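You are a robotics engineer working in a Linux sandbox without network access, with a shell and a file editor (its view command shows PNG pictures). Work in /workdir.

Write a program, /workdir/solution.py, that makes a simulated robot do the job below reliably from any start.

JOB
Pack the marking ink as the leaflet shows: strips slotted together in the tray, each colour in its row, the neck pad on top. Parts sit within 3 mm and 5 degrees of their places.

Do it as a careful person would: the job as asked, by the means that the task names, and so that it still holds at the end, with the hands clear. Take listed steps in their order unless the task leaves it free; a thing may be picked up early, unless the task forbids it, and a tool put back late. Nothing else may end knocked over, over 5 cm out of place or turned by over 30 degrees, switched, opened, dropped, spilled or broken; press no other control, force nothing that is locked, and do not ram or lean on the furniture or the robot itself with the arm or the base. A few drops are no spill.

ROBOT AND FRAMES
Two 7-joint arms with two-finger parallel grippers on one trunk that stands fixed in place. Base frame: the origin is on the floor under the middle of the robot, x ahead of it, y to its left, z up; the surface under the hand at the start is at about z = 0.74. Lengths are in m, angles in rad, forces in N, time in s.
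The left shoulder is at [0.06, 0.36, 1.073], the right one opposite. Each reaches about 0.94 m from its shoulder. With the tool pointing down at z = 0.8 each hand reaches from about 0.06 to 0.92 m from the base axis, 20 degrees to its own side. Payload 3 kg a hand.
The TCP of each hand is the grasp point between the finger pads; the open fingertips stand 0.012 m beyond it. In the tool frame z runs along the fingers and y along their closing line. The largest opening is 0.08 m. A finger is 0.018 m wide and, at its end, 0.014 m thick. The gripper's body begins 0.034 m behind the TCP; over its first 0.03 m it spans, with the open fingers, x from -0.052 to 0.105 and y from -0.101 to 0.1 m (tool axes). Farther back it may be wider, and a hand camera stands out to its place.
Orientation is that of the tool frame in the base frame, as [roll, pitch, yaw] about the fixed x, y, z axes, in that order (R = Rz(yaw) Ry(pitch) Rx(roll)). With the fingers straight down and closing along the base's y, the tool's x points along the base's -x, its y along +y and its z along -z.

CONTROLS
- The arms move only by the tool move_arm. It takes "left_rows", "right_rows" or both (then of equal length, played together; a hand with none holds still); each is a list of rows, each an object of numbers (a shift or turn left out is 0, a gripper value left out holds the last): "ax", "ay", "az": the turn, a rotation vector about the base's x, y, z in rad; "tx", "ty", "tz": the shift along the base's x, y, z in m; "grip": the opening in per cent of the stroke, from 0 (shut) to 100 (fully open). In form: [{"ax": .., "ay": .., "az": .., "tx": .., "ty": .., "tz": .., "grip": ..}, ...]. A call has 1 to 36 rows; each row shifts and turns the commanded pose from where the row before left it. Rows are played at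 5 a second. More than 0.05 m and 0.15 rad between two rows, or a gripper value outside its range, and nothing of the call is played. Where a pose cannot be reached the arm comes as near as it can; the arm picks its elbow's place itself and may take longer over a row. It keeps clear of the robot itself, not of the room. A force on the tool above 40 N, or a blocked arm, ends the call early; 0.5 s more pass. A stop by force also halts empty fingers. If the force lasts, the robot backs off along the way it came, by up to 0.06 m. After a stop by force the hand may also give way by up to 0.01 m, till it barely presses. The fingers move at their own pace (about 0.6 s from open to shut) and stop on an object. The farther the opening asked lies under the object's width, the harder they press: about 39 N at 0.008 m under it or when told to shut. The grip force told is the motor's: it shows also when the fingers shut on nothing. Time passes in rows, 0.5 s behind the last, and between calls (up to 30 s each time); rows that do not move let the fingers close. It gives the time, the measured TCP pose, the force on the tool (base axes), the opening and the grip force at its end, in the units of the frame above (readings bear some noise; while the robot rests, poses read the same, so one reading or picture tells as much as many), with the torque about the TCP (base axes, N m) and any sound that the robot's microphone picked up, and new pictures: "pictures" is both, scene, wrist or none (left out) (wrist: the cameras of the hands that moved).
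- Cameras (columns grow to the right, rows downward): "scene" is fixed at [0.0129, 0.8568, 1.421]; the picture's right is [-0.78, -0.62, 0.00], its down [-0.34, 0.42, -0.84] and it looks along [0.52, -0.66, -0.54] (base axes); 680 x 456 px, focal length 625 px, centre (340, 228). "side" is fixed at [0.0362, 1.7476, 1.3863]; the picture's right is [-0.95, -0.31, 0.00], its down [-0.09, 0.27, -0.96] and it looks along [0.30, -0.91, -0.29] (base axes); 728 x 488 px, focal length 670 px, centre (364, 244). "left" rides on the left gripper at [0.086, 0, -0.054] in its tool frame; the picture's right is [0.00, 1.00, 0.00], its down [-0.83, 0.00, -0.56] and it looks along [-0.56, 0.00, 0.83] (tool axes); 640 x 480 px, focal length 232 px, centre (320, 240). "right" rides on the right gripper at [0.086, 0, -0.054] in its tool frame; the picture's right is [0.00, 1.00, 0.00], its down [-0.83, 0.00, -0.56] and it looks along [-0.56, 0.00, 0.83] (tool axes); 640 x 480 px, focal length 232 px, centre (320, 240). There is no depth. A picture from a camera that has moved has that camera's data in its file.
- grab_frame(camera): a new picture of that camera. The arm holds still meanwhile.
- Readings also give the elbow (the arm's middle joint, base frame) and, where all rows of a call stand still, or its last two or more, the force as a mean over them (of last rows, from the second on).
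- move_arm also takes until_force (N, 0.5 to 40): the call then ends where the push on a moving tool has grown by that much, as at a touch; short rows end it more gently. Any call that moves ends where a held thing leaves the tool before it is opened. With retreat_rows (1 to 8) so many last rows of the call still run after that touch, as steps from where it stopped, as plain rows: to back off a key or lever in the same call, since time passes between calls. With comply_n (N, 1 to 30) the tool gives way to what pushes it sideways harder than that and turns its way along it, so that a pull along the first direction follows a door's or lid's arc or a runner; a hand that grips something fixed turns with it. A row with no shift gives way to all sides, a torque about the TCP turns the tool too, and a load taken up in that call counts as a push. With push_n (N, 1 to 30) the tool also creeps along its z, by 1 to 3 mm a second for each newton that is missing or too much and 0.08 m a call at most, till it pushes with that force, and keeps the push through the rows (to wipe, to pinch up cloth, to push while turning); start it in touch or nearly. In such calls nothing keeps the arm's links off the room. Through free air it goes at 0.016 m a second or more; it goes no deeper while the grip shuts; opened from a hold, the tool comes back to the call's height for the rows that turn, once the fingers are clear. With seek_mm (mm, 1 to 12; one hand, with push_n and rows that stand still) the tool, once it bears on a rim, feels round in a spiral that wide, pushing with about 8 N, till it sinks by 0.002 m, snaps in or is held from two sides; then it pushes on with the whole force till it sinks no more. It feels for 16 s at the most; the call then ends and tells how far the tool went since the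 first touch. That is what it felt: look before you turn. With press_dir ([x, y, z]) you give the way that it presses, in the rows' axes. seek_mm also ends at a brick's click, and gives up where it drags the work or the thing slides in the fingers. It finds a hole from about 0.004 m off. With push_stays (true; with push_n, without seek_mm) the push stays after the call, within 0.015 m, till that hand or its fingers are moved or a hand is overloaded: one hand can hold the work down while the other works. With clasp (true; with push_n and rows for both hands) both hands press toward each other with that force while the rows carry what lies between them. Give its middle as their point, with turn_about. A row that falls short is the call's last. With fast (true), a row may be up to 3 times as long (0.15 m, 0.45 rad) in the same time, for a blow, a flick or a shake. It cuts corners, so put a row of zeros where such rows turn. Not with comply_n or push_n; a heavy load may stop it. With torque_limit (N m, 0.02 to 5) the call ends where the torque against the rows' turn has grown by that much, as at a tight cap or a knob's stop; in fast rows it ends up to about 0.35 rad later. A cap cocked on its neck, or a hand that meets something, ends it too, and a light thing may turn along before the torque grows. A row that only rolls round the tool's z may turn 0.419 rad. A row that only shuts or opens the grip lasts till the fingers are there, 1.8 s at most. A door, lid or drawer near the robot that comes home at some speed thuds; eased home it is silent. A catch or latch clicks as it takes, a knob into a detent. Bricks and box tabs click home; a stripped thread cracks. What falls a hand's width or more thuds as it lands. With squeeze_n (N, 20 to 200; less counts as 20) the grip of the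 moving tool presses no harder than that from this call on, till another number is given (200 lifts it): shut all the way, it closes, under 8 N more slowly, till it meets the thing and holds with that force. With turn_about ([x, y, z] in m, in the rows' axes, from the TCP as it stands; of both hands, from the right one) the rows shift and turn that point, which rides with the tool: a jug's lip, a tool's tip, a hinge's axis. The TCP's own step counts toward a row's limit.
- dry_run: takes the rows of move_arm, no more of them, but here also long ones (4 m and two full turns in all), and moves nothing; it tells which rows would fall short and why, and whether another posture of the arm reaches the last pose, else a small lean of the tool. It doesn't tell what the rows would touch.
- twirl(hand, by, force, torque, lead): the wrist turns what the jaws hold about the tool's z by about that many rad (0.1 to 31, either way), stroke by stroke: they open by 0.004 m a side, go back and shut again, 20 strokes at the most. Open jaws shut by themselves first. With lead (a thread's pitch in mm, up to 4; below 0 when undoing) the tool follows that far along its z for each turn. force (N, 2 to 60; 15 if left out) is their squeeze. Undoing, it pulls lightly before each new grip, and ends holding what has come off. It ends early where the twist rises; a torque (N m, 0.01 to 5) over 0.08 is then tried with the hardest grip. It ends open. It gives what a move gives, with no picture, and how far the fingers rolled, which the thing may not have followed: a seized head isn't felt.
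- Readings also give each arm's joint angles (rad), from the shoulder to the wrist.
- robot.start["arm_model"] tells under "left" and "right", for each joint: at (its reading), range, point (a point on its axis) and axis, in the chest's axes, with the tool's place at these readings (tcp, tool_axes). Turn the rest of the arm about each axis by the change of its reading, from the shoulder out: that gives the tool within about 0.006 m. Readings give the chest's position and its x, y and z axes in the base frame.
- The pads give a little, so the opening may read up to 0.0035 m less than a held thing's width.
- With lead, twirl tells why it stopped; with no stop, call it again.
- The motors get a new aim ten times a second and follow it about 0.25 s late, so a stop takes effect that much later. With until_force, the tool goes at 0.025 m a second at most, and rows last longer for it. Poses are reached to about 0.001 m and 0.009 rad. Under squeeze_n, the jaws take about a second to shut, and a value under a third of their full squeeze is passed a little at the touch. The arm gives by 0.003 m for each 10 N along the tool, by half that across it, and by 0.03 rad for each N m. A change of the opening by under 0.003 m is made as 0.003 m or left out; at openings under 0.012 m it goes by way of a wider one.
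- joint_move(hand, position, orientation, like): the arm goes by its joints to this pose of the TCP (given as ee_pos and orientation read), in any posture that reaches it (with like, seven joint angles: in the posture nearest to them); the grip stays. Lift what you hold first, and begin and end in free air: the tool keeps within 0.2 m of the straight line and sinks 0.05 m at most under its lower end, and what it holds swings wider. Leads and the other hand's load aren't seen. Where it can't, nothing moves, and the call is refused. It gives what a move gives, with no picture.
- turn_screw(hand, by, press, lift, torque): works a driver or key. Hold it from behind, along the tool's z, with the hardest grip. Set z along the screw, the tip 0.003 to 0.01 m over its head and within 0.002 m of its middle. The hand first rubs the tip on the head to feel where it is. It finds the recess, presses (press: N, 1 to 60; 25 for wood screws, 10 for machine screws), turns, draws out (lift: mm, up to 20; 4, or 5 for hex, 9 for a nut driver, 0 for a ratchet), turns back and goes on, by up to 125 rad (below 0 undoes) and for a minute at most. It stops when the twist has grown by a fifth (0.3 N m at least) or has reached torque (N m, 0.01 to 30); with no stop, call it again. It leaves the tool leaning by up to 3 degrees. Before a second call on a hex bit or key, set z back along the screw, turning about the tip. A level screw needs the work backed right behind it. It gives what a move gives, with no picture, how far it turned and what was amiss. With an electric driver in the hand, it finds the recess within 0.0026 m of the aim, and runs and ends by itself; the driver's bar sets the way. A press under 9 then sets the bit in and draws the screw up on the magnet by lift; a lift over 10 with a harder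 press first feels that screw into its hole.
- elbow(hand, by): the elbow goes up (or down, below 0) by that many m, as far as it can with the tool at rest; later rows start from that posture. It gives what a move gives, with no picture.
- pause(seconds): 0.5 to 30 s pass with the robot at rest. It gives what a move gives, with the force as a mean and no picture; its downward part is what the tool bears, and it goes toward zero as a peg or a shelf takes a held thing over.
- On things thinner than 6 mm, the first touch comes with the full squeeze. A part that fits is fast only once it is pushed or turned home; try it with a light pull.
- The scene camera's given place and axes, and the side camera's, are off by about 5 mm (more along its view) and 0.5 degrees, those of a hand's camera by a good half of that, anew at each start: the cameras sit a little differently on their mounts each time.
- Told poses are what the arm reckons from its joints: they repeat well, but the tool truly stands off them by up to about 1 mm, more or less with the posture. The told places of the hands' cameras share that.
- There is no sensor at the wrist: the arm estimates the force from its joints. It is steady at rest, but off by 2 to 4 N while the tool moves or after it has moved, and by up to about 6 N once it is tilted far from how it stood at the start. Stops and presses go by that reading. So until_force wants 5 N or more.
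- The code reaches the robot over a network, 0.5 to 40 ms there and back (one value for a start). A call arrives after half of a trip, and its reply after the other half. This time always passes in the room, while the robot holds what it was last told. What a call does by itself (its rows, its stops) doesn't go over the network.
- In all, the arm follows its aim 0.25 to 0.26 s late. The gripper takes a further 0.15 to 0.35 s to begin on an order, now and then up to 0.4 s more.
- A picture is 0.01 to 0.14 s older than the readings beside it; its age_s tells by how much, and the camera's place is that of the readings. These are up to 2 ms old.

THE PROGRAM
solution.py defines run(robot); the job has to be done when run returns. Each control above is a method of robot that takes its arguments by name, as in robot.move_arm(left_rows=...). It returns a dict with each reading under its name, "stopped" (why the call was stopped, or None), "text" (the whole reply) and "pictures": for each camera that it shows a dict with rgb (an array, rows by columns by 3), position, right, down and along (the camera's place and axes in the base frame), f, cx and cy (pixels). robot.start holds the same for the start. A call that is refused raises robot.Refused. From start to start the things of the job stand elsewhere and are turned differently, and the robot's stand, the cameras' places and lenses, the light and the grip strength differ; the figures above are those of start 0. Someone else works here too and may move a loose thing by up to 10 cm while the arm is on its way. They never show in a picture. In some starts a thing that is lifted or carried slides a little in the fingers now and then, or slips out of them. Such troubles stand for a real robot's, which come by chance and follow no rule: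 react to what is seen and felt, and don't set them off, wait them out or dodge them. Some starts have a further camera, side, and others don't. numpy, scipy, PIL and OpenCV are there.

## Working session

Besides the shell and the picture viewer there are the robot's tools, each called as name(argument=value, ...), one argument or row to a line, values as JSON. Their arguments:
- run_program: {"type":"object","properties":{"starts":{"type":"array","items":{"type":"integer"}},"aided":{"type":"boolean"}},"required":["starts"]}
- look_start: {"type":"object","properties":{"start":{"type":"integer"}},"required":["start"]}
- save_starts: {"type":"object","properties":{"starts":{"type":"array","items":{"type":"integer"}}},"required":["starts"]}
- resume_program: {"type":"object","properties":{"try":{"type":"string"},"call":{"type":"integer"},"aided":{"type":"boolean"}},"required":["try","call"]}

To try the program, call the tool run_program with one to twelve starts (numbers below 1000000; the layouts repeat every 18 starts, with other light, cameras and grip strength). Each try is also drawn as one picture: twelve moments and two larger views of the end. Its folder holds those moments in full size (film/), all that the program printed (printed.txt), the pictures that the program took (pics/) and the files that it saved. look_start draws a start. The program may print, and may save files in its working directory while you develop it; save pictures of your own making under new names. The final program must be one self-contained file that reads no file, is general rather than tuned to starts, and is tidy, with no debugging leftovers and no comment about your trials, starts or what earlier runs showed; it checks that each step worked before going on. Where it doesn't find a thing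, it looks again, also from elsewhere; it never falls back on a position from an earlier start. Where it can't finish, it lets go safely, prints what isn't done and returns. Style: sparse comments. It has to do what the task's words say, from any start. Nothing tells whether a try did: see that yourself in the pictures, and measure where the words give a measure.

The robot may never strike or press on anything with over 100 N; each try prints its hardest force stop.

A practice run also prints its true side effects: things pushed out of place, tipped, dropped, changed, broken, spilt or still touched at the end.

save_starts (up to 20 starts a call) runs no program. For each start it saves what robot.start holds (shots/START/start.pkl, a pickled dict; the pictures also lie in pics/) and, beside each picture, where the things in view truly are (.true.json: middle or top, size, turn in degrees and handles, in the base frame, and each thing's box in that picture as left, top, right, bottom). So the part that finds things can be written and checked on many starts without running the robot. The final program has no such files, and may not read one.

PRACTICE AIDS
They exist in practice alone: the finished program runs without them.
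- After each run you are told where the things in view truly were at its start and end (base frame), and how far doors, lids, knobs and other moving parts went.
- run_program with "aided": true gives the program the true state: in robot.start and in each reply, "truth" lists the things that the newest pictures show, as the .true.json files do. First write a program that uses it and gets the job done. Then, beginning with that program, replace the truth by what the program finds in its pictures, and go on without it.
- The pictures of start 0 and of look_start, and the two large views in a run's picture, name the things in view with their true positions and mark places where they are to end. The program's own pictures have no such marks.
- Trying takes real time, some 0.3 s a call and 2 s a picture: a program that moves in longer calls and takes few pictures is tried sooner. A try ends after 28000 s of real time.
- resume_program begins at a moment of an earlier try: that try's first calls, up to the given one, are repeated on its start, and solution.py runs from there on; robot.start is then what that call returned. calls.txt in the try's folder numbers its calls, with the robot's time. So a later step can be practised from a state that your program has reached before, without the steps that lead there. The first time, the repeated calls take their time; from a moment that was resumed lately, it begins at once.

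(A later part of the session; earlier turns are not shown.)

View /workdir/v/scenes0.png

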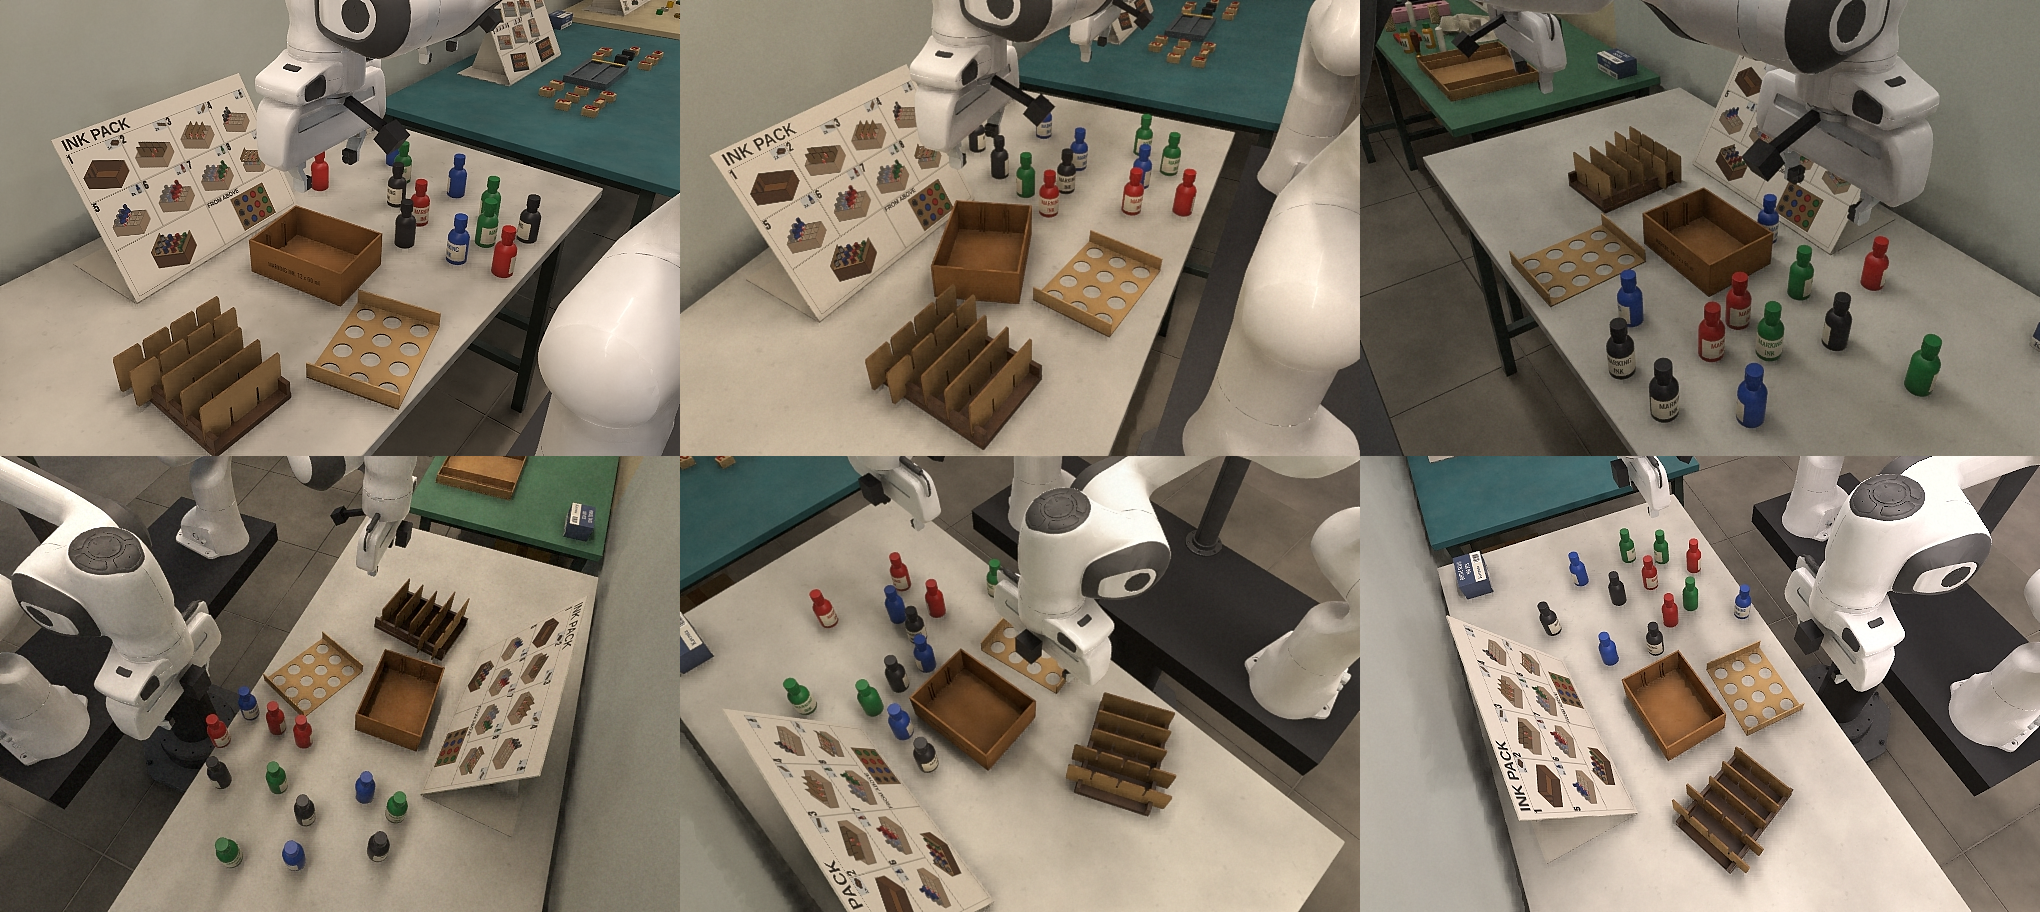

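View /workdir/v/leaf.png

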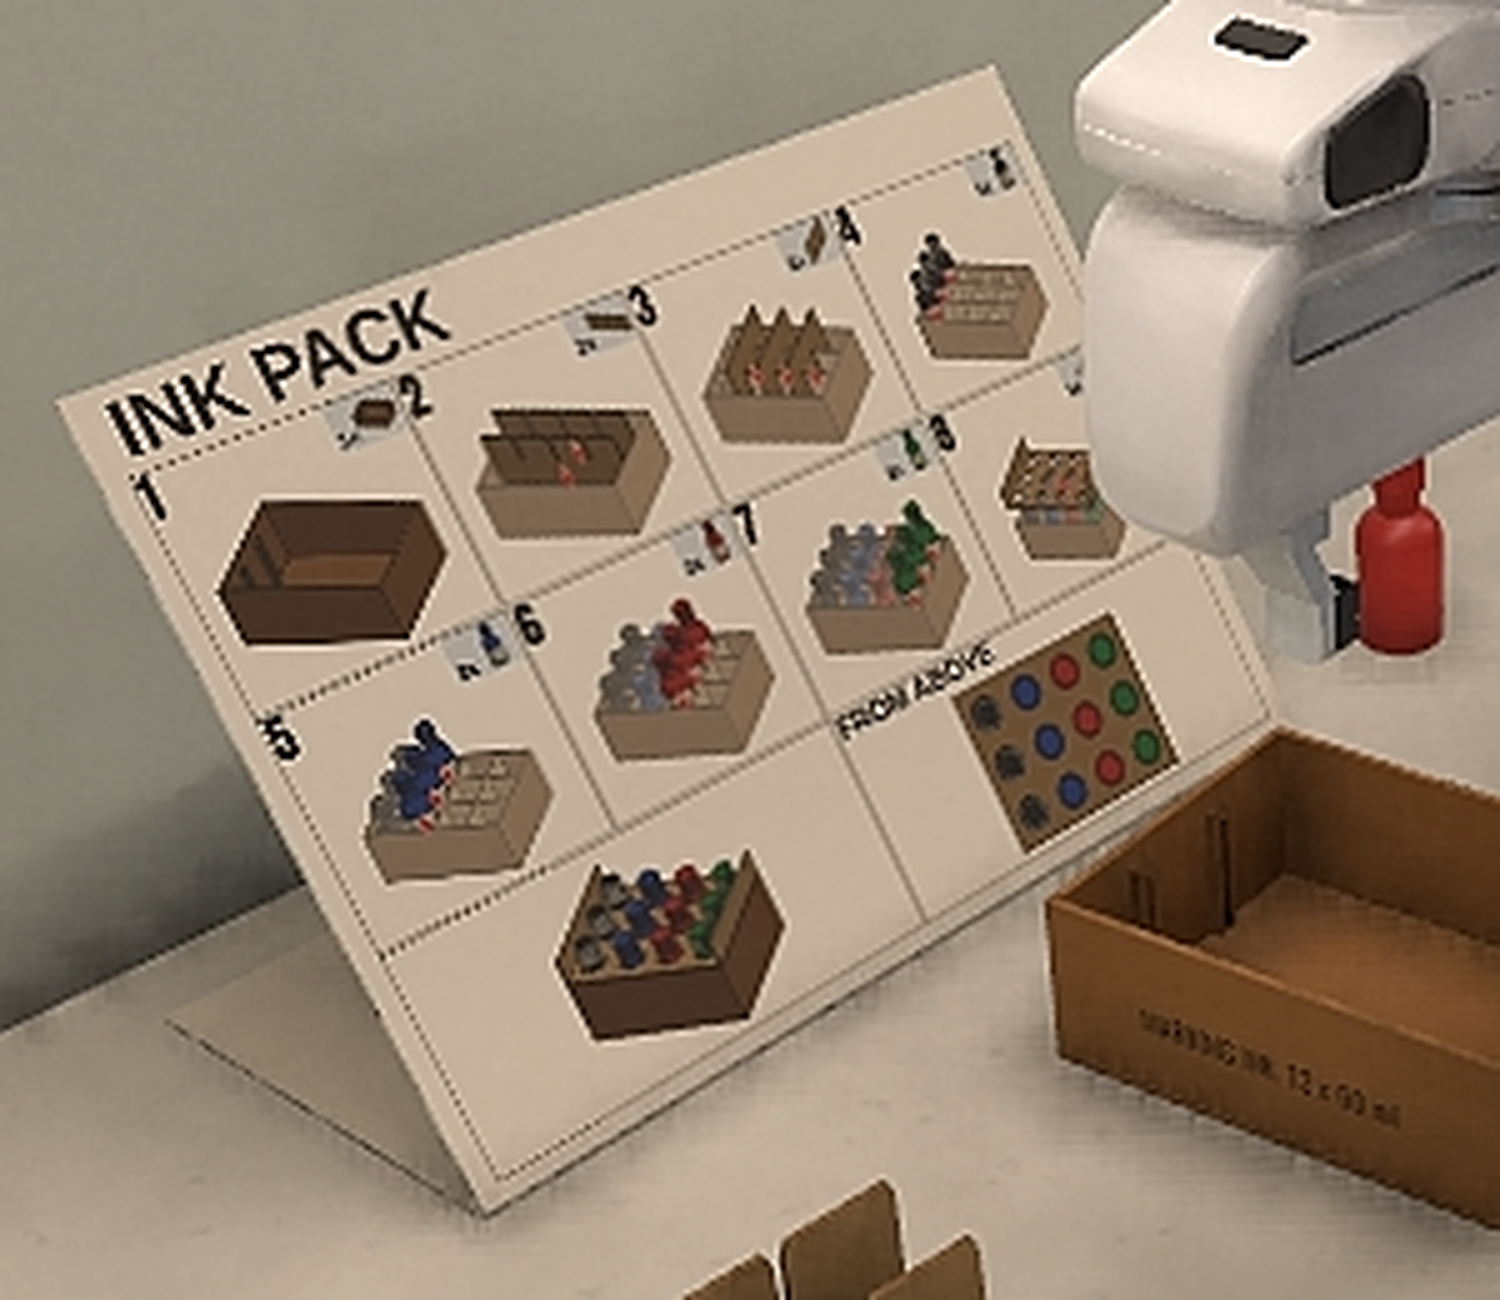

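```bash
cd /workdir && python3 - <<'E'
import json,glob,pickle
for s in range(18):
    T={}
    for f in glob.glob(f'/workdir/shots/{s}/pics/*.true.json'):
        for t in json.load(open(f))['things']:
            T[(t['name'],tuple(t['centre']))]=t
    d=pickle.load(open(f'/workdir/shots/{s}/start.pkl','rb'))
    P=d['pictures']
    print('==',s,d['left_ee_pos'],d['right_ee_pos'],d['chest position'],list(P), P['scene']['position'], P['left']['f'], P['right']['f'])
    for k in sorted(T):
        if 'ink' not in k[0]: print('  ',k,T[k]['size'],T[k]['yaw'],T[k]['foot_top_z'])
    print('   ',[(k[0][:3],k[1][:2]) for k in sorted(T) if 'ink' in k[0]])
E
```

```text
== 0 [0.4496, 0.3221, 1.075] [0.5709, -0.1492, 1.0885] [-0.0001, 0.0001, 1.0733] ['scene', 'right', 'left', 'side'] [0.0129 0.8568 1.421 ] 231.7 231.7
   ('bottle tray', (0.623, 0.146, 0.775)) [0.193, 0.146, 0.07] 7.0 [0.74, 0.81]
   ('long strip', (0.591, 0.471, 0.785)) [0.183, 0.003, 0.066] -93.0 [0.752, 0.818]
   ('long strip', (0.631, 0.469, 0.785)) [0.183, 0.003, 0.066] -93.0 [0.752, 0.818]
   ('short strip', (0.471, 0.478, 0.785)) [0.136, 0.003, 0.066] -93.0 [0.752, 0.818]
   ('short strip', (0.511, 0.476, 0.785)) [0.136, 0.003, 0.066] -93.0 [0.752, 0.818]
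   ('short strip', (0.551, 0.474, 0.785)) [0.136, 0.003, 0.066] -93.0 [0.752, 0.818]
    [('bla', (0.359, -0.191)), ('bla', (0.541, -0.025)), ('bla', (0.641, -0.145)), ('blu', (0.434, -0.04)), ('blu', (0.56, -0.262)), ('blu', (0.755, -0.304)), ('gre', (0.69, -0.242)), ('red', (0.347, -0.057)), ('red', (0.562, -0.11)), ('red', (0.818, -0.097))]
== 1 [0.4854, 0.2692, 1.0469] [0.4938, -0.2275, 1.0179] [0.0, 0.0001, 1.0728] ['scene', 'right', 'left', 'side'] [0.1372 0.8509 1.4148] 231.7 231.7
   ('bottle tray', (0.534, 0.176, 0.775)) [0.193, 0.146, 0.07] 109.0 [0.74, 0.81]
   ('long strip', (0.485, 0.413, 0.785)) [0.183, 0.003, 0.066] -99.0 [0.752, 0.818]
   ('long strip', (0.524, 0.407, 0.785)) [0.183, 0.003, 0.066] -99.0 [0.752, 0.818]
   ('short strip', (0.366, 0.432, 0.785)) [0.136, 0.003, 0.066] -99.0 [0.752, 0.818]
   ('short strip', (0.406, 0.426, 0.785)) [0.136, 0.003, 0.066] -99.0 [0.752, 0.818]
   ('short strip', (0.445, 0.419, 0.785)) [0.136, 0.003, 0.066] -99.0 [0.752, 0.818]
    [('bla', (0.497, -0.114)), ('bla', (0.653, -0.106)), ('bla', (0.758, -0.188)), ('blu', (0.357, -0.202)), ('blu', (0.508, -0.214)), ('blu', (0.641, -0.32)), ('gre', (0.569, -0.064)), ('red', (0.251, -0.143)), ('red', (0.346, -0.101)), ('red', (0.496, -0.021))]
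== 2 [0.5248, 0.2716, 1.0715] [0.6223, -0.271, 1.1005] [0.0, -0.0001, 1.0728] ['scene', 'right', 'left', 'side'] [ 0.1931 -0.634   1.4437] 231.7 231.7
   ('bottle tray', (0.733, 0.082, 0.775)) [0.193, 0.146, 0.07] -87.0 [0.74, 0.81]
   ('long strip', (0.775, 0.384, 0.785)) [0.183, 0.003, 0.066] -85.0 [0.752, 0.818]
   ('long strip', (0.815, 0.387, 0.785)) [0.183, 0.003, 0.066] -85.0 [0.752, 0.818]
   ('short strip', (0.656, 0.373, 0.785)) [0.136, 0.003, 0.066] -85.0 [0.752, 0.818]
   ('short strip', (0.696, 0.377, 0.785)) [0.136, 0.003, 0.066] -85.0 [0.752, 0.818]
   ('short strip', (0.736, 0.38, 0.785)) [0.136, 0.003, 0.066] -85.0 [0.752, 0.818]
    [('bla', (0.466, -0.072)), ('bla', (0.476, -0.171)), ('bla', (0.763, -0.214)), ('blu', (0.531, 0.012)), ('blu', (0.567, -0.246)), ('blu', (0.853, 0.051)), ('gre', (0.665, -0.171)), ('red', (0.593, -0.121)), ('red', (0.668, -0.092)), ('red', (0.918, -0.154))]
== 3 [0.6232, 0.1624, 1.0253] [0.4722, -0.3024, 1.0575] [0.0001, 0.0, 1.0731] ['scene', 'right', 'left', 'side'] [ 0.8419 -0.5516  1.6416] 231.7 231.7
   ('bottle tray', (0.747, 0.008, 0.775)) [0.193, 0.146, 0.07] 91.0 [0.74, 0.81]
   ('long strip', (0.756, 0.256, 0.785)) [0.183, 0.003, 0.066] -101.0 [0.752, 0.818]
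   ('long strip', (0.795, 0.248, 0.785)) [0.183, 0.003, 0.066] -101.0 [0.752, 0.818]
   ('short strip', (0.638, 0.278, 0.785)) [0.136, 0.003, 0.066] -101.0 [0.752, 0.818]
   ('short strip', (0.677, 0.271, 0.785)) [0.136, 0.003, 0.066] -101.0 [0.752, 0.818]
   ('short strip', (0.717, 0.263, 0.785)) [0.136, 0.003, 0.066] -101.0 [0.752, 0.818]
    [('bla', (0.468, -0.314)), ('bla', (0.663, -0.312)), ('bla', (0.819, -0.318)), ('blu', (0.441, -0.146)), ('blu', (0.682, -0.396)), ('blu', (0.754, -0.222)), ('gre', (0.825, -0.235)), ('red', (0.416, -0.233)), ('red', (0.515, -0.155)), ('red', (0.584, -0.161))]
== 4 [0.4809, 0.0654, 0.9972] [0.4663, -0.3048, 1.0451] [0.0001, 0.0001, 1.0731] ['scene', 'right', 'left', 'side'] [0.8221 0.3497 1.6563] 231.7 231.7
   ('bottle tray', (0.557, -0.044, 0.775)) [0.193, 0.146, 0.07] -84.0 [0.74, 0.81]
   ('long strip', (0.451, 0.238, 0.785)) [0.183, 0.003, 0.066] -63.0 [0.752, 0.818]
   ('long strip', (0.487, 0.256, 0.785)) [0.183, 0.003, 0.066] -63.0 [0.752, 0.818]
   ('short strip', (0.344, 0.184, 0.785)) [0.136, 0.003, 0.066] -63.0 [0.752, 0.818]
   ('short strip', (0.379, 0.202, 0.785)) [0.136, 0.003, 0.066] -63.0 [0.752, 0.818]
   ('short strip', (0.415, 0.22, 0.785)) [0.136, 0.003, 0.066] -63.0 [0.752, 0.818]
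    [('bla', (0.516, -0.275)), ('bla', (0.62, -0.207)), ('bla', (0.688, -0.032)), ('blu', (0.512, -0.349)), ('blu', (0.549, -0.205)), ('blu', (0.68, -0.117)), ('gre', (0.691, -0.201)), ('red', (0.44, -0.301)), ('red', (0.447, -0.417)), ('red', (0.629, -0.449))]
== 5 [0.4801, 0.2054, 1.0677] [0.5811, -0.2768, 1.0567] [-0.0, 0.0001, 1.0731] ['scene', 'right', 'left', 'side'] [0.8286 0.4809 1.6582] 231.7 231.7
   ('bottle tray', (0.676, 0.04, 0.775)) [0.193, 0.146, 0.07] 96.0 [0.74, 0.81]
   ('long strip', (0.697, 0.312, 0.785)) [0.183, 0.003, 0.066] -67.0 [0.752, 0.818]
   ('long strip', (0.734, 0.327, 0.785)) [0.183, 0.003, 0.066] -67.0 [0.752, 0.818]
   ('short strip', (0.586, 0.266, 0.785)) [0.136, 0.003, 0.066] -67.0 [0.752, 0.818]
   ('short strip', (0.623, 0.281, 0.785)) [0.136, 0.003, 0.066] -67.0 [0.752, 0.818]
   ('short strip', (0.66, 0.296, 0.785)) [0.136, 0.003, 0.066] -67.0 [0.752, 0.818]
    [('bla', (0.645, -0.133)), ('bla', (0.67, -0.319)), ('bla', (0.853, -0.301)), ('blu', (0.402, -0.139)), ('blu', (0.737, -0.427)), ('blu', (0.755, -0.155)), ('gre', (0.59, -0.451)), ('red', (0.443, -0.336)), ('red', (0.573, -0.332)), ('red', (0.577, -0.195))]
== 6 [0.4936, 0.2173, 1.0435] [0.5793, -0.3264, 1.0132] [-0.0, -0.0001, 1.0731] ['scene', 'right', 'left', 'side'] [0.8457 0.4732 1.6126] 231.7 231.7
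   ('bottle tray', (0.582, 0.04, 0.775)) [0.193, 0.146, 0.07] -91.0 [0.74, 0.81]
   ('long strip', (0.504, 0.272, 0.785)) [0.183, 0.003, 0.066] -89.0 [0.752, 0.818]
   ('long strip', (0.544, 0.273, 0.785)) [0.183, 0.003, 0.066] -89.0 [0.752, 0.818]
   ('short strip', (0.384, 0.269, 0.785)) [0.136, 0.003, 0.066] -89.0 [0.752, 0.818]
   ('short strip', (0.424, 0.27, 0.785)) [0.136, 0.003, 0.066] -89.0 [0.752, 0.818]
   ('short strip', (0.464, 0.271, 0.785)) [0.136, 0.003, 0.066] -89.0 [0.752, 0.818]
    [('bla', (0.389, -0.125)), ('bla', (0.483, -0.38)), ('bla', (0.64, -0.181)), ('blu', (0.435, -0.304)), ('blu', (0.499, -0.153)), ('blu', (0.7, -0.249)), ('gre', (0.37, -0.269)), ('red', (0.573, -0.241)), ('red', (0.687, -0.443)), ('red', (0.737, 0.084))]
== 7 [0.5062, 0.2273, 1.0746] [0.4914, -0.1836, 1.0211] [-0.0, -0.0002, 1.073] ['scene', 'right', 'left', 'side'] [-0.0054  0.6013  1.4507] 231.7 231.7
   ('bottle tray', (0.586, 0.184, 0.775)) [0.193, 0.146, 0.07] 43.0 [0.74, 0.81]
   ('long strip', (0.563, 0.423, 0.785)) [0.183, 0.003, 0.066] -83.0 [0.752, 0.818]
   ('long strip', (0.603, 0.428, 0.785)) [0.183, 0.003, 0.066] -83.0 [0.752, 0.818]
   ('short strip', (0.444, 0.409, 0.785)) [0.136, 0.003, 0.066] -83.0 [0.752, 0.818]
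   ('short strip', (0.483, 0.413, 0.785)) [0.136, 0.003, 0.066] -83.0 [0.752, 0.818]
   ('short strip', (0.523, 0.418, 0.785)) [0.136, 0.003, 0.066] -83.0 [0.752, 0.818]
    [('bla', (0.719, -0.148)), ('bla', (0.752, -0.054)), ('bla', (0.806, -0.169)), ('blu', (0.337, -0.133)), ('blu', (0.459, -0.027)), ('blu', (0.641, 0.011)), ('gre', (0.581, 0.001)), ('red', (0.46, -0.141)), ('red', (0.56, -0.101)), ('red', (0.626, -0.289))]
== 8 [0.5012, 0.192, 1.0079] [0.5743, -0.2945, 1.0785] [-0.0001, 0.0, 1.0732] ['scene', 'right', 'left', 'side'] [0.8246 0.5038 1.6169] 231.7 231.7
   ('bottle tray', (0.559, 0.04, 0.775)) [0.193, 0.146, 0.07] -84.0 [0.74, 0.81]
   ('long strip', (0.45, 0.26, 0.785)) [0.183, 0.003, 0.066] -85.0 [0.752, 0.818]
   ('long strip', (0.49, 0.264, 0.785)) [0.183, 0.003, 0.066] -85.0 [0.752, 0.818]
   ('short strip', (0.33, 0.249, 0.785)) [0.136, 0.003, 0.066] -85.0 [0.752, 0.818]
   ('short strip', (0.37, 0.253, 0.785)) [0.136, 0.003, 0.066] -85.0 [0.752, 0.818]
   ('short strip', (0.41, 0.256, 0.785)) [0.136, 0.003, 0.066] -85.0 [0.752, 0.818]
    [('bla', (0.386, -0.1)), ('bla', (0.69, -0.083)), ('bla', (0.819, -0.193)), ('blu', (0.42, -0.253)), ('blu', (0.539, -0.179)), ('blu', (0.574, -0.402)), ('gre', (0.741, -0.176)), ('red', (0.464, -0.148)), ('red', (0.537, -0.102)), ('red', (0.624, -0.11))]
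== 9 [0.5516, 0.2361, 1.0363] [0.5578, -0.2345, 1.0842] [-0.0001, -0.0001, 1.0728] ['scene', 'right', 'left', 'side'] [0.0895 0.7275 1.3898] 231.7 231.7
   ('bottle tray', (0.541, 0.07, 0.775)) [0.193, 0.146, 0.07] -9.0 [0.74, 0.81]
   ('long strip', (0.528, 0.344, 0.785)) [0.183, 0.003, 0.066] -67.0 [0.752, 0.818]
   ('long strip', (0.565, 0.36, 0.785)) [0.183, 0.003, 0.066] -67.0 [0.752, 0.818]
   ('short strip', (0.418, 0.297, 0.785)) [0.136, 0.003, 0.066] -67.0 [0.752, 0.818]
   ('short strip', (0.454, 0.313, 0.785)) [0.136, 0.003, 0.066] -67.0 [0.752, 0.818]
   ('short strip', (0.491, 0.328, 0.785)) [0.136, 0.003, 0.066] -67.0 [0.752, 0.818]
    [('bla', (0.48, -0.226)), ('bla', (0.564, -0.103)), ('bla', (0.588, -0.36)), ('blu', (0.263, -0.085)), ('blu', (0.298, -0.22)), ('blu', (0.685, -0.26)), ('gre', (0.426, -0.135)), ('red', (0.397, -0.244)), ('red', (0.487, -0.377)), ('red', (0.665, -0.123))]
== 10 [0.5694, 0.1821, 1.0384] [0.4735, -0.2362, 1.0651] [0.0, -0.0001, 1.0728] ['scene', 'right', 'left', 'side'] [-0.0559  0.8603  1.5671] 231.7 231.7
   ('bottle tray', (0.78, 0.053, 0.775)) [0.193, 0.146, 0.07] 118.0 [0.74, 0.81]
   ('long strip', (0.713, 0.327, 0.785)) [0.183, 0.003, 0.066] -116.0 [0.752, 0.818]
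   ('long strip', (0.749, 0.31, 0.785)) [0.183, 0.003, 0.066] -116.0 [0.752, 0.818]
   ('short strip', (0.605, 0.379, 0.785)) [0.136, 0.003, 0.066] -116.0 [0.752, 0.818]
   ('short strip', (0.641, 0.362, 0.785)) [0.136, 0.003, 0.066] -116.0 [0.752, 0.818]
   ('short strip', (0.677, 0.344, 0.785)) [0.136, 0.003, 0.066] -116.0 [0.752, 0.818]
    [('bla', (0.756, -0.144)), ('bla', (0.823, -0.414)), ('bla', (0.873, -0.283)), ('blu', (0.504, -0.286)), ('blu', (0.52, -0.194)), ('blu', (0.803, -0.341)), ('gre', (0.845, -0.12)), ('red', (0.485, -0.054)), ('red', (0.689, -0.415)), ('red', (0.739, -0.248))]
== 11 [0.5687, 0.3455, 1.0094] [0.5449, -0.152, 1.0469] [0.0, 0.0001, 1.073] ['scene', 'right', 'left', 'side'] [0.8098 0.593  1.6332] 231.7 231.7
   ('bottle tray', (0.634, 0.131, 0.775)) [0.193, 0.146, 0.07] -2.0 [0.74, 0.81]
   ('long strip', (0.53, 0.443, 0.785)) [0.183, 0.003, 0.066] -89.0 [0.752, 0.818]
   ('long strip', (0.57, 0.444, 0.785)) [0.183, 0.003, 0.066] -89.0 [0.752, 0.818]
   ('short strip', (0.41, 0.441, 0.785)) [0.136, 0.003, 0.066] -89.0 [0.752, 0.818]
   ('short strip', (0.45, 0.442, 0.785)) [0.136, 0.003, 0.066] -89.0 [0.752, 0.818]
   ('short strip', (0.49, 0.443, 0.785)) [0.136, 0.003, 0.066] -89.0 [0.752, 0.818]
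    [('bla', (0.659, -0.027)), ('bla', (0.751, -0.06)), ('bla', (0.778, -0.21)), ('blu', (0.366, -0.171)), ('blu', (0.443, -0.309)), ('blu', (0.507, -0.206)), ('gre', (0.374, -0.287)), ('red', (0.446, -0.154)), ('red', (0.638, -0.239)), ('red', (0.683, -0.163))]
== 12 [0.5651, 0.2632, 1.0782] [0.5689, -0.1917, 1.0134] [0.0, 0.0001, 1.0731] ['scene', 'right', 'left', 'side'] [0.8364 0.5565 1.7006] 231.7 231.7
   ('bottle tray', (0.645, 0.154, 0.775)) [0.193, 0.146, 0.07] -124.0 [0.74, 0.81]
   ('long strip', (0.629, 0.393, 0.785)) [0.183, 0.003, 0.066] -125.0 [0.752, 0.818]
   ('long strip', (0.662, 0.37, 0.785)) [0.183, 0.003, 0.066] -125.0 [0.752, 0.818]
   ('short strip', (0.531, 0.462, 0.785)) [0.136, 0.003, 0.066] -125.0 [0.752, 0.818]
   ('short strip', (0.564, 0.439, 0.785)) [0.136, 0.003, 0.066] -125.0 [0.752, 0.818]
   ('short strip', (0.597, 0.416, 0.785)) [0.136, 0.003, 0.066] -125.0 [0.752, 0.818]
    [('bla', (0.52, -0.29)), ('bla', (0.592, -0.185)), ('bla', (0.807, 0.001)), ('blu', (0.41, -0.254)), ('blu', (0.516, -0.074)), ('blu', (0.765, -0.122)), ('gre', (0.366, 0.004)), ('red', (0.36, -0.092)), ('red', (0.433, -0.092)), ('red', (0.686, -0.016))]
== 13 [0.6292, 0.1472, 1.0884] [0.5423, -0.4008, 1.0749] [-0.0001, -0.0001, 1.0732] ['scene', 'right', 'left', 'side'] [0.9752 0.2554 1.703 ] 231.7 231.7
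   ('bottle tray', (0.673, 0.014, 0.775)) [0.193, 0.146, 0.07] -96.0 [0.74, 0.81]
   ('long strip', (0.706, 0.28, 0.785)) [0.183, 0.003, 0.066] -83.0 [0.752, 0.818]
   ('long strip', (0.746, 0.285, 0.785)) [0.183, 0.003, 0.066] -83.0 [0.752, 0.818]
   ('short strip', (0.587, 0.267, 0.785)) [0.136, 0.003, 0.066] -83.0 [0.752, 0.818]
   ('short strip', (0.627, 0.271, 0.785)) [0.136, 0.003, 0.066] -83.0 [0.752, 0.818]
   ('short strip', (0.666, 0.276, 0.785)) [0.136, 0.003, 0.066] -83.0 [0.752, 0.818]
    [('bla', (0.54, -0.32)), ('bla', (0.637, -0.251)), ('bla', (0.808, -0.309)), ('blu', (0.375, -0.335)), ('blu', (0.544, -0.431)), ('blu', (0.703, -0.336)), ('gre', (0.433, -0.221)), ('red', (0.468, -0.319)), ('red', (0.518, -0.158)), ('red', (0.803, -0.048))]
== 14 [0.5853, 0.2479, 1.1026] [0.6445, -0.2295, 1.0363] [0.0001, 0.0001, 1.0729] ['scene', 'right', 'left', 'side'] [0.1329 0.6283 1.4912] 231.7 231.7
   ('bottle tray', (0.647, 0.095, 0.775)) [0.193, 0.146, 0.07] 83.0 [0.74, 0.81]
   ('long strip', (0.663, 0.366, 0.785)) [0.183, 0.003, 0.066] -87.0 [0.752, 0.818]
   ('long strip', (0.703, 0.369, 0.785)) [0.183, 0.003, 0.066] -87.0 [0.752, 0.818]
   ('short strip', (0.543, 0.359, 0.785)) [0.136, 0.003, 0.066] -87.0 [0.752, 0.818]
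   ('short strip', (0.583, 0.362, 0.785)) [0.136, 0.003, 0.066] -87.0 [0.752, 0.818]
   ('short strip', (0.623, 0.364, 0.785)) [0.136, 0.003, 0.066] -87.0 [0.752, 0.818]
    [('bla', (0.45, -0.229)), ('bla', (0.555, -0.176)), ('bla', (0.778, -0.259)), ('blu', (0.349, -0.174)), ('blu', (0.459, -0.148)), ('blu', (0.643, -0.171)), ('gre', (0.633, -0.05)), ('red', (0.519, -0.313)), ('red', (0.688, -0.259)), ('red', (0.793, -0.064))]
== 15 [0.4968, 0.2071, 1.0556] [0.4989, -0.1702, 1.0272] [-0.0001, 0.0001, 1.073] ['scene', 'right', 'left', 'side'] [ 0.7171 -0.662   1.5103] 231.7 231.7
   ('bottle tray', (0.677, 0.136, 0.775)) [0.193, 0.146, 0.07] -178.0 [0.74, 0.81]
   ('long strip', (0.656, 0.351, 0.785)) [0.183, 0.003, 0.066] -90.0 [0.752, 0.818]
   ('long strip', (0.696, 0.351, 0.785)) [0.183, 0.003, 0.066] -90.0 [0.752, 0.818]
   ('short strip', (0.536, 0.352, 0.785)) [0.136, 0.003, 0.066] -90.0 [0.752, 0.818]
   ('short strip', (0.576, 0.351, 0.785)) [0.136, 0.003, 0.066] -90.0 [0.752, 0.818]
   ('short strip', (0.616, 0.351, 0.785)) [0.136, 0.003, 0.066] -90.0 [0.752, 0.818]
    [('bla', (0.66, -0.163)), ('bla', (0.719, -0.235)), ('bla', (0.824, -0.131)), ('blu', (0.597, -0.382)), ('blu', (0.636, -0.071)), ('blu', (0.821, -0.207)), ('gre', (0.446, -0.107)), ('red', (0.531, -0.247)), ('red', (0.622, 0.0)), ('red', (0.685, -0.36))]
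== 16 [0.5524, 0.1011, 0.9941] [0.4259, -0.297, 1.014] [-0.0001, 0.0, 1.073] ['scene', 'right', 'left', 'side'] [0.3345 1.037  1.5541] 231.7 231.7
   ('bottle tray', (0.648, -0.021, 0.775)) [0.193, 0.146, 0.07] -91.0 [0.74, 0.81]
   ('long strip', (0.711, 0.324, 0.785)) [0.183, 0.003, 0.066] -69.0 [0.752, 0.818]
   ('long strip', (0.749, 0.338, 0.785)) [0.183, 0.003, 0.066] -69.0 [0.752, 0.818]
   ('short strip', (0.6, 0.28, 0.785)) [0.136, 0.003, 0.066] -69.0 [0.752, 0.818]
   ('short strip', (0.637, 0.295, 0.785)) [0.136, 0.003, 0.066] -69.0 [0.752, 0.818]
   ('short strip', (0.674, 0.309, 0.785)) [0.136, 0.003, 0.066] -69.0 [0.752, 0.818]
    [('bla', (0.554, -0.271)), ('bla', (0.756, -0.419)), ('bla', (0.873, -0.2)), ('blu', (0.505, -0.177)), ('blu', (0.568, -0.338)), ('blu', (0.643, -0.345)), ('gre', (0.438, -0.313)), ('red', (0.465, -0.379)), ('red', (0.733, -0.225)), ('red', (0.801, -0.215))]
== 17 [0.4819, 0.2534, 1.0973] [0.5329, -0.1536, 1.0297] [-0.0, -0.0001, 1.0732] ['scene', 'right', 'left', 'side'] [-0.0135  1.0076  1.6011] 231.7 231.7
   ('bottle tray', (0.66, 0.214, 0.775)) [0.193, 0.146, 0.07] -91.0 [0.74, 0.81]
   ('long strip', (0.601, 0.436, 0.785)) [0.183, 0.003, 0.066] -100.0 [0.752, 0.818]
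   ('long strip', (0.641, 0.429, 0.785)) [0.183, 0.003, 0.066] -100.0 [0.752, 0.818]
   ('short strip', (0.483, 0.456, 0.785)) [0.136, 0.003, 0.066] -100.0 [0.752, 0.818]
   ('short strip', (0.522, 0.45, 0.785)) [0.136, 0.003, 0.066] -100.0 [0.752, 0.818]
   ('short strip', (0.562, 0.443, 0.785)) [0.136, 0.003, 0.066] -100.0 [0.752, 0.818]
    [('bla', (0.404, -0.297)), ('bla', (0.705, -0.111)), ('bla', (0.791, -0.009)), ('blu', (0.372, -0.044)), ('blu', (0.634, -0.189)), ('blu', (0.75, 0.061)), ('gre', (0.383, -0.21)), ('red', (0.465, -0.185)), ('red', (0.671, 0.021)), ('red', (0.768, -0.154))]
```

View /workdir/v/scenes1.png

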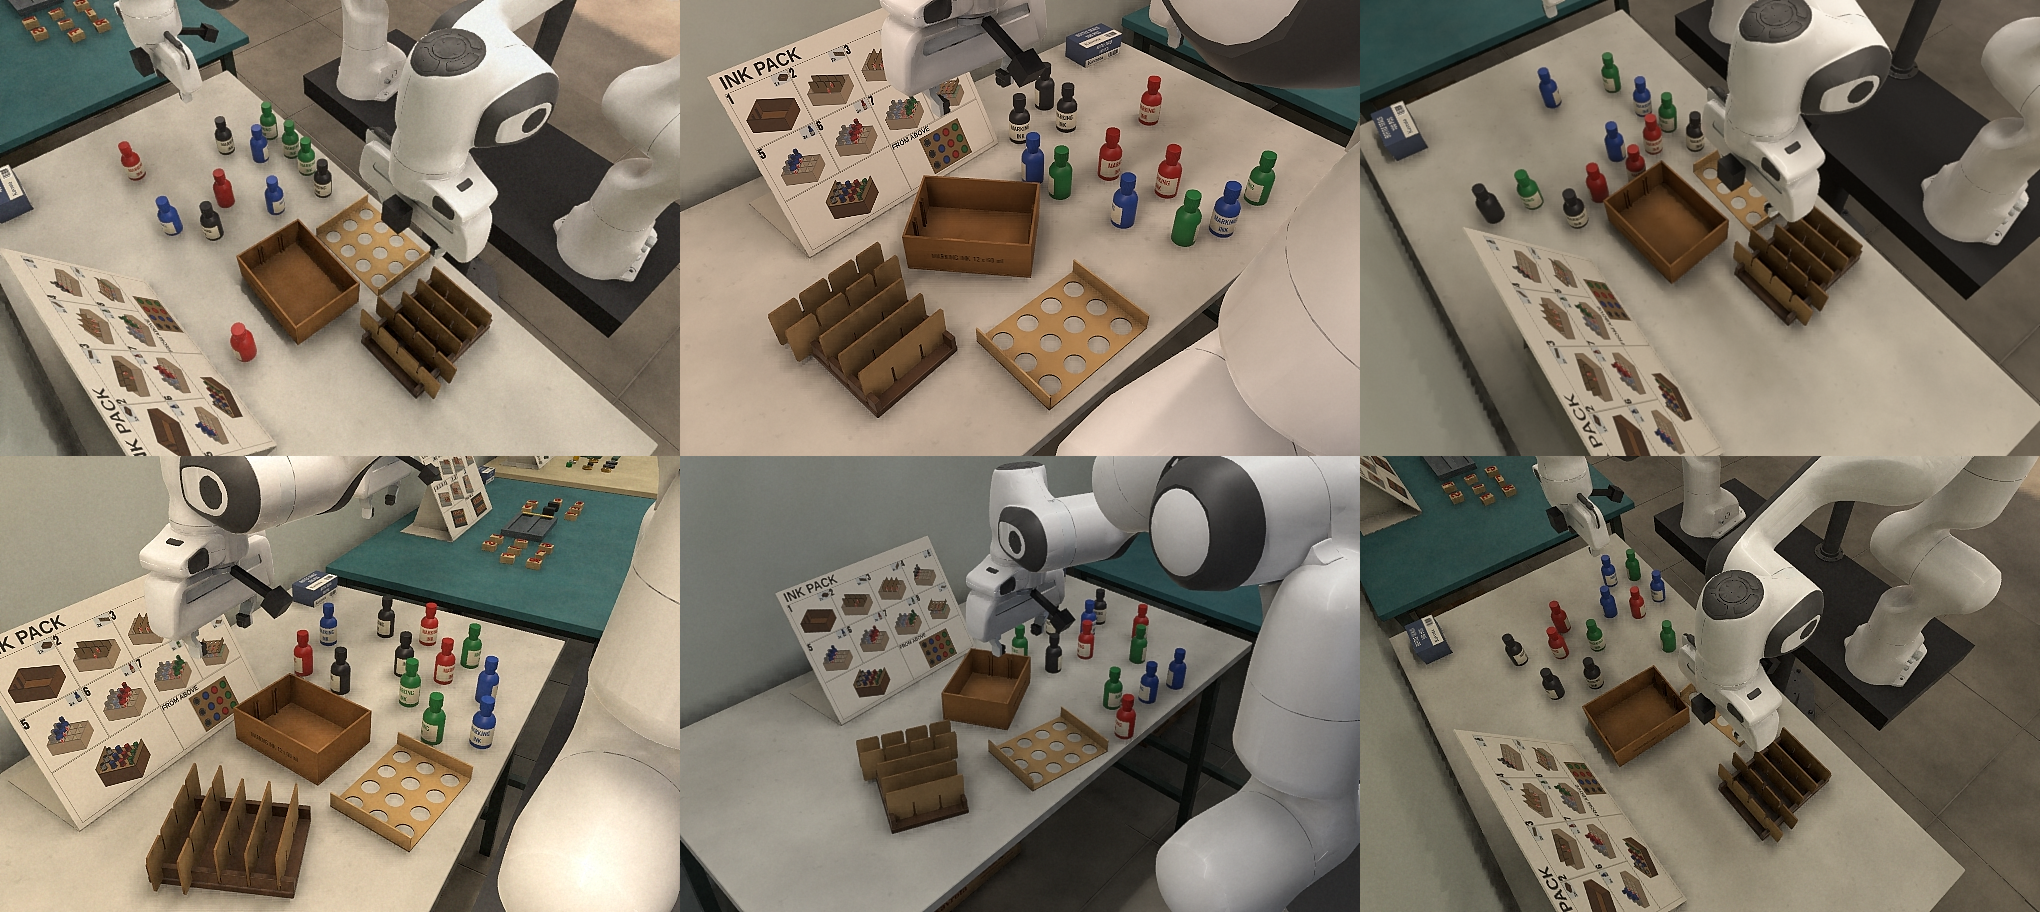

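View /workdir/v/scenes2.png

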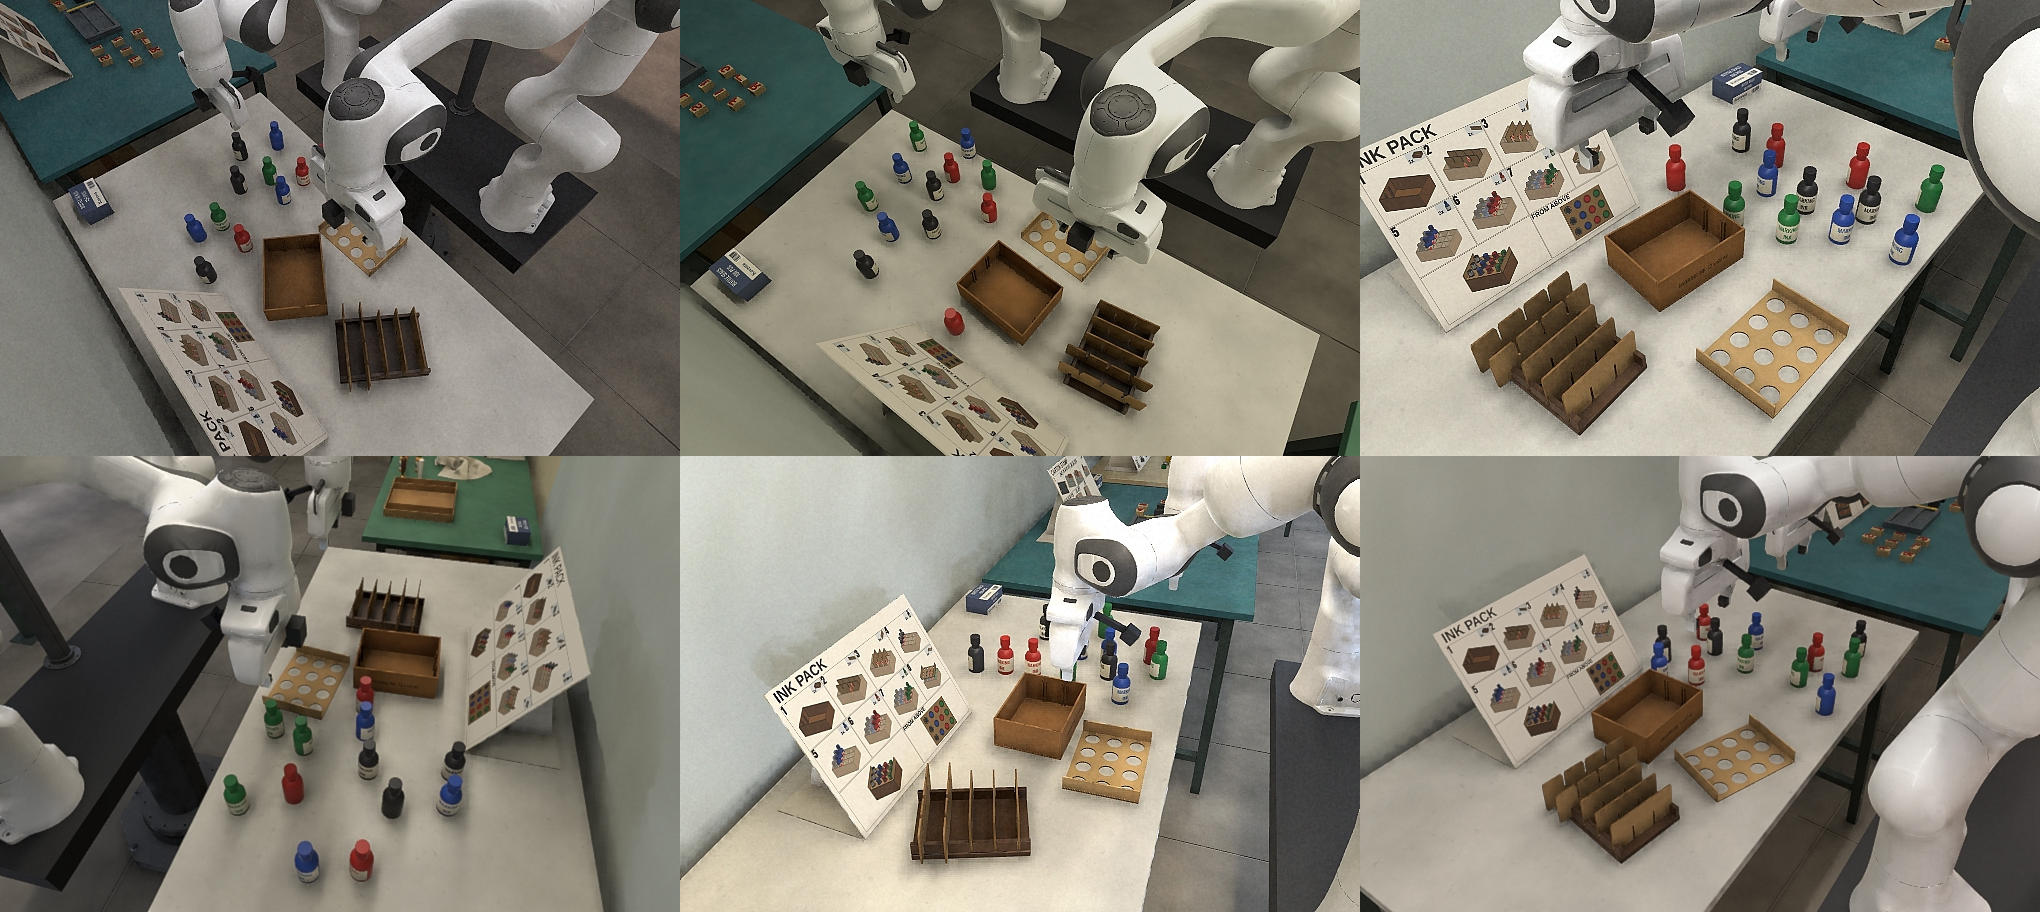

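```bash
cd /workdir && cat > solution.py <<'E'
import numpy as np, pickle, os, time
from scipy.spatial.transform import Rotation as Rot

def tool(yaw, lean=0.0, side=0.0):
    return (Rot.from_euler('z', yaw) * Rot.from_euler('y', -lean) * Rot.from_euler('x', side)).as_matrix() @ np.diag([-1., 1, -1])

class Arm:
    def __init__(s, robot, name):
        s.robot, s.name = robot, name
        s.r = robot.start
    @property
    def p(s): return np.array(s.r[s.name+'_ee_pos'])
    @property
    def R(s): return Rot.from_euler('xyz', s.r[s.name+'_orientation']).as_matrix()
    def go(s, p, R, grip=None, **kw):
        d = np.array(p) - s.p
        w = Rot.from_matrix(R @ s.R.T).as_rotvec()
        n = int(max(np.linalg.norm(d)/0.03, np.linalg.norm(w)/0.1)) + 1
        row = dict(zip(('tx','ty','tz','ax','ay','az'), map(float, np.r_[d, w]/n)))
        if grip is not None: row['grip'] = grip
        s.r = s.robot.move_arm(**{s.name+'_rows': [row]*n + [{}]}, **kw)
        print(s.name, 'go', np.round(p,4), 'err', np.round(s.p-p,4), np.round(Rot.from_matrix(R@s.R.T).as_rotvec(),4), s.r['stopped'], s.r['clock'])
        return s.r

def run(robot):
    print(os.getcwd(), [m for m in dir(robot) if not m.startswith('_')])
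    print(robot.start.get('truth'))
    log = []
    L, Rr = Arm(robot, 'left'), Arm(robot, 'right')
    def snap(a, tag):
        r = robot.grab_frame(camera=a.name)
        log.append((tag, r))
    tray = np.array([0.623, 0.146]); rack = np.array([0.551, 0.474]); pad=np.array([0.385,0.19])
    Rr.go([0.45,-0.35,1.1], tool(0))
    print(Rr.r['text'])
    for i,(yaw, lean, z, off) in enumerate([(0,0,0.90,0),(0,-0.5,0.93,0.0),(1.57,0,0.90,0),(1.57,-0.5,0.93,0),(0,0,0.90,0),(-1.57,0,0.9,0),(-1.57,-0.5,0.93,0),(-0.7,0,0.87,0.0),(0,0,0.85,0.03)]):
        L.go([tray[0]+off,tray[1],z], tool(yaw+0.12, lean)); snap(L,'tray')
    print(log[-1][1]['text'], {k:v for k,v in log[-1][1].items() if k not in ('pictures','text')})
    L.go([0.66,0.3,0.98], tool(0,0.6)); snap(L,'leaf')
    L.go([0.74,0.2,0.94], tool(0,0.3)); snap(L,'leaf')
    L.go([0.74,0.32,0.94], tool(0,0.3)); snap(L,'leaf')
    for i,(yaw, lean, z, off) in enumerate([(0,0,0.90,0),(0,-0.5,0.93,0.0),(0,0,0.86,-0.09),(1.57,0,0.90,0),(1.57,-0.5,0.93,0),(0,0,0.9,0),(-1.57,0,0.9,0)]):
        L.go([rack[0]+off,rack[1],z], tool(yaw-0.05, lean)); snap(L,'rack')
    L.go([0.45,0.3,0.95], tool(0))
    for i,(yaw, lean, z, off) in enumerate([(0,0,0.87,0),(0,-0.5,0.9,0.0),(0,0,0.83,0),(-1.57,0,0.87,0)]):
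        L.go([pad[0]+off,pad[1],z], tool(yaw, lean)); snap(L,'pad')
    L.go([0.4,0.45,1.05], tool(0))
    for p,yaw,lean in [((0.5,-0.15,1.05),0,-0.5),((0.434,-0.04,0.9),0,0),((0.434,-0.04,0.86),0,0),((0.434,-0.04,0.88),1.57,0),((0.56,-0.262,0.88),0,0),((0.36,-0.19,0.88),0,0)]:
        Rr.go(p, tool(yaw,lean)); snap(Rr,'bottle')
    print(robot.dry_run(right_rows=[{'tx':0.6}])['text'])
    pickle.dump(log, open('log.pkl','wb'))
E
```

```text
(no output)
```

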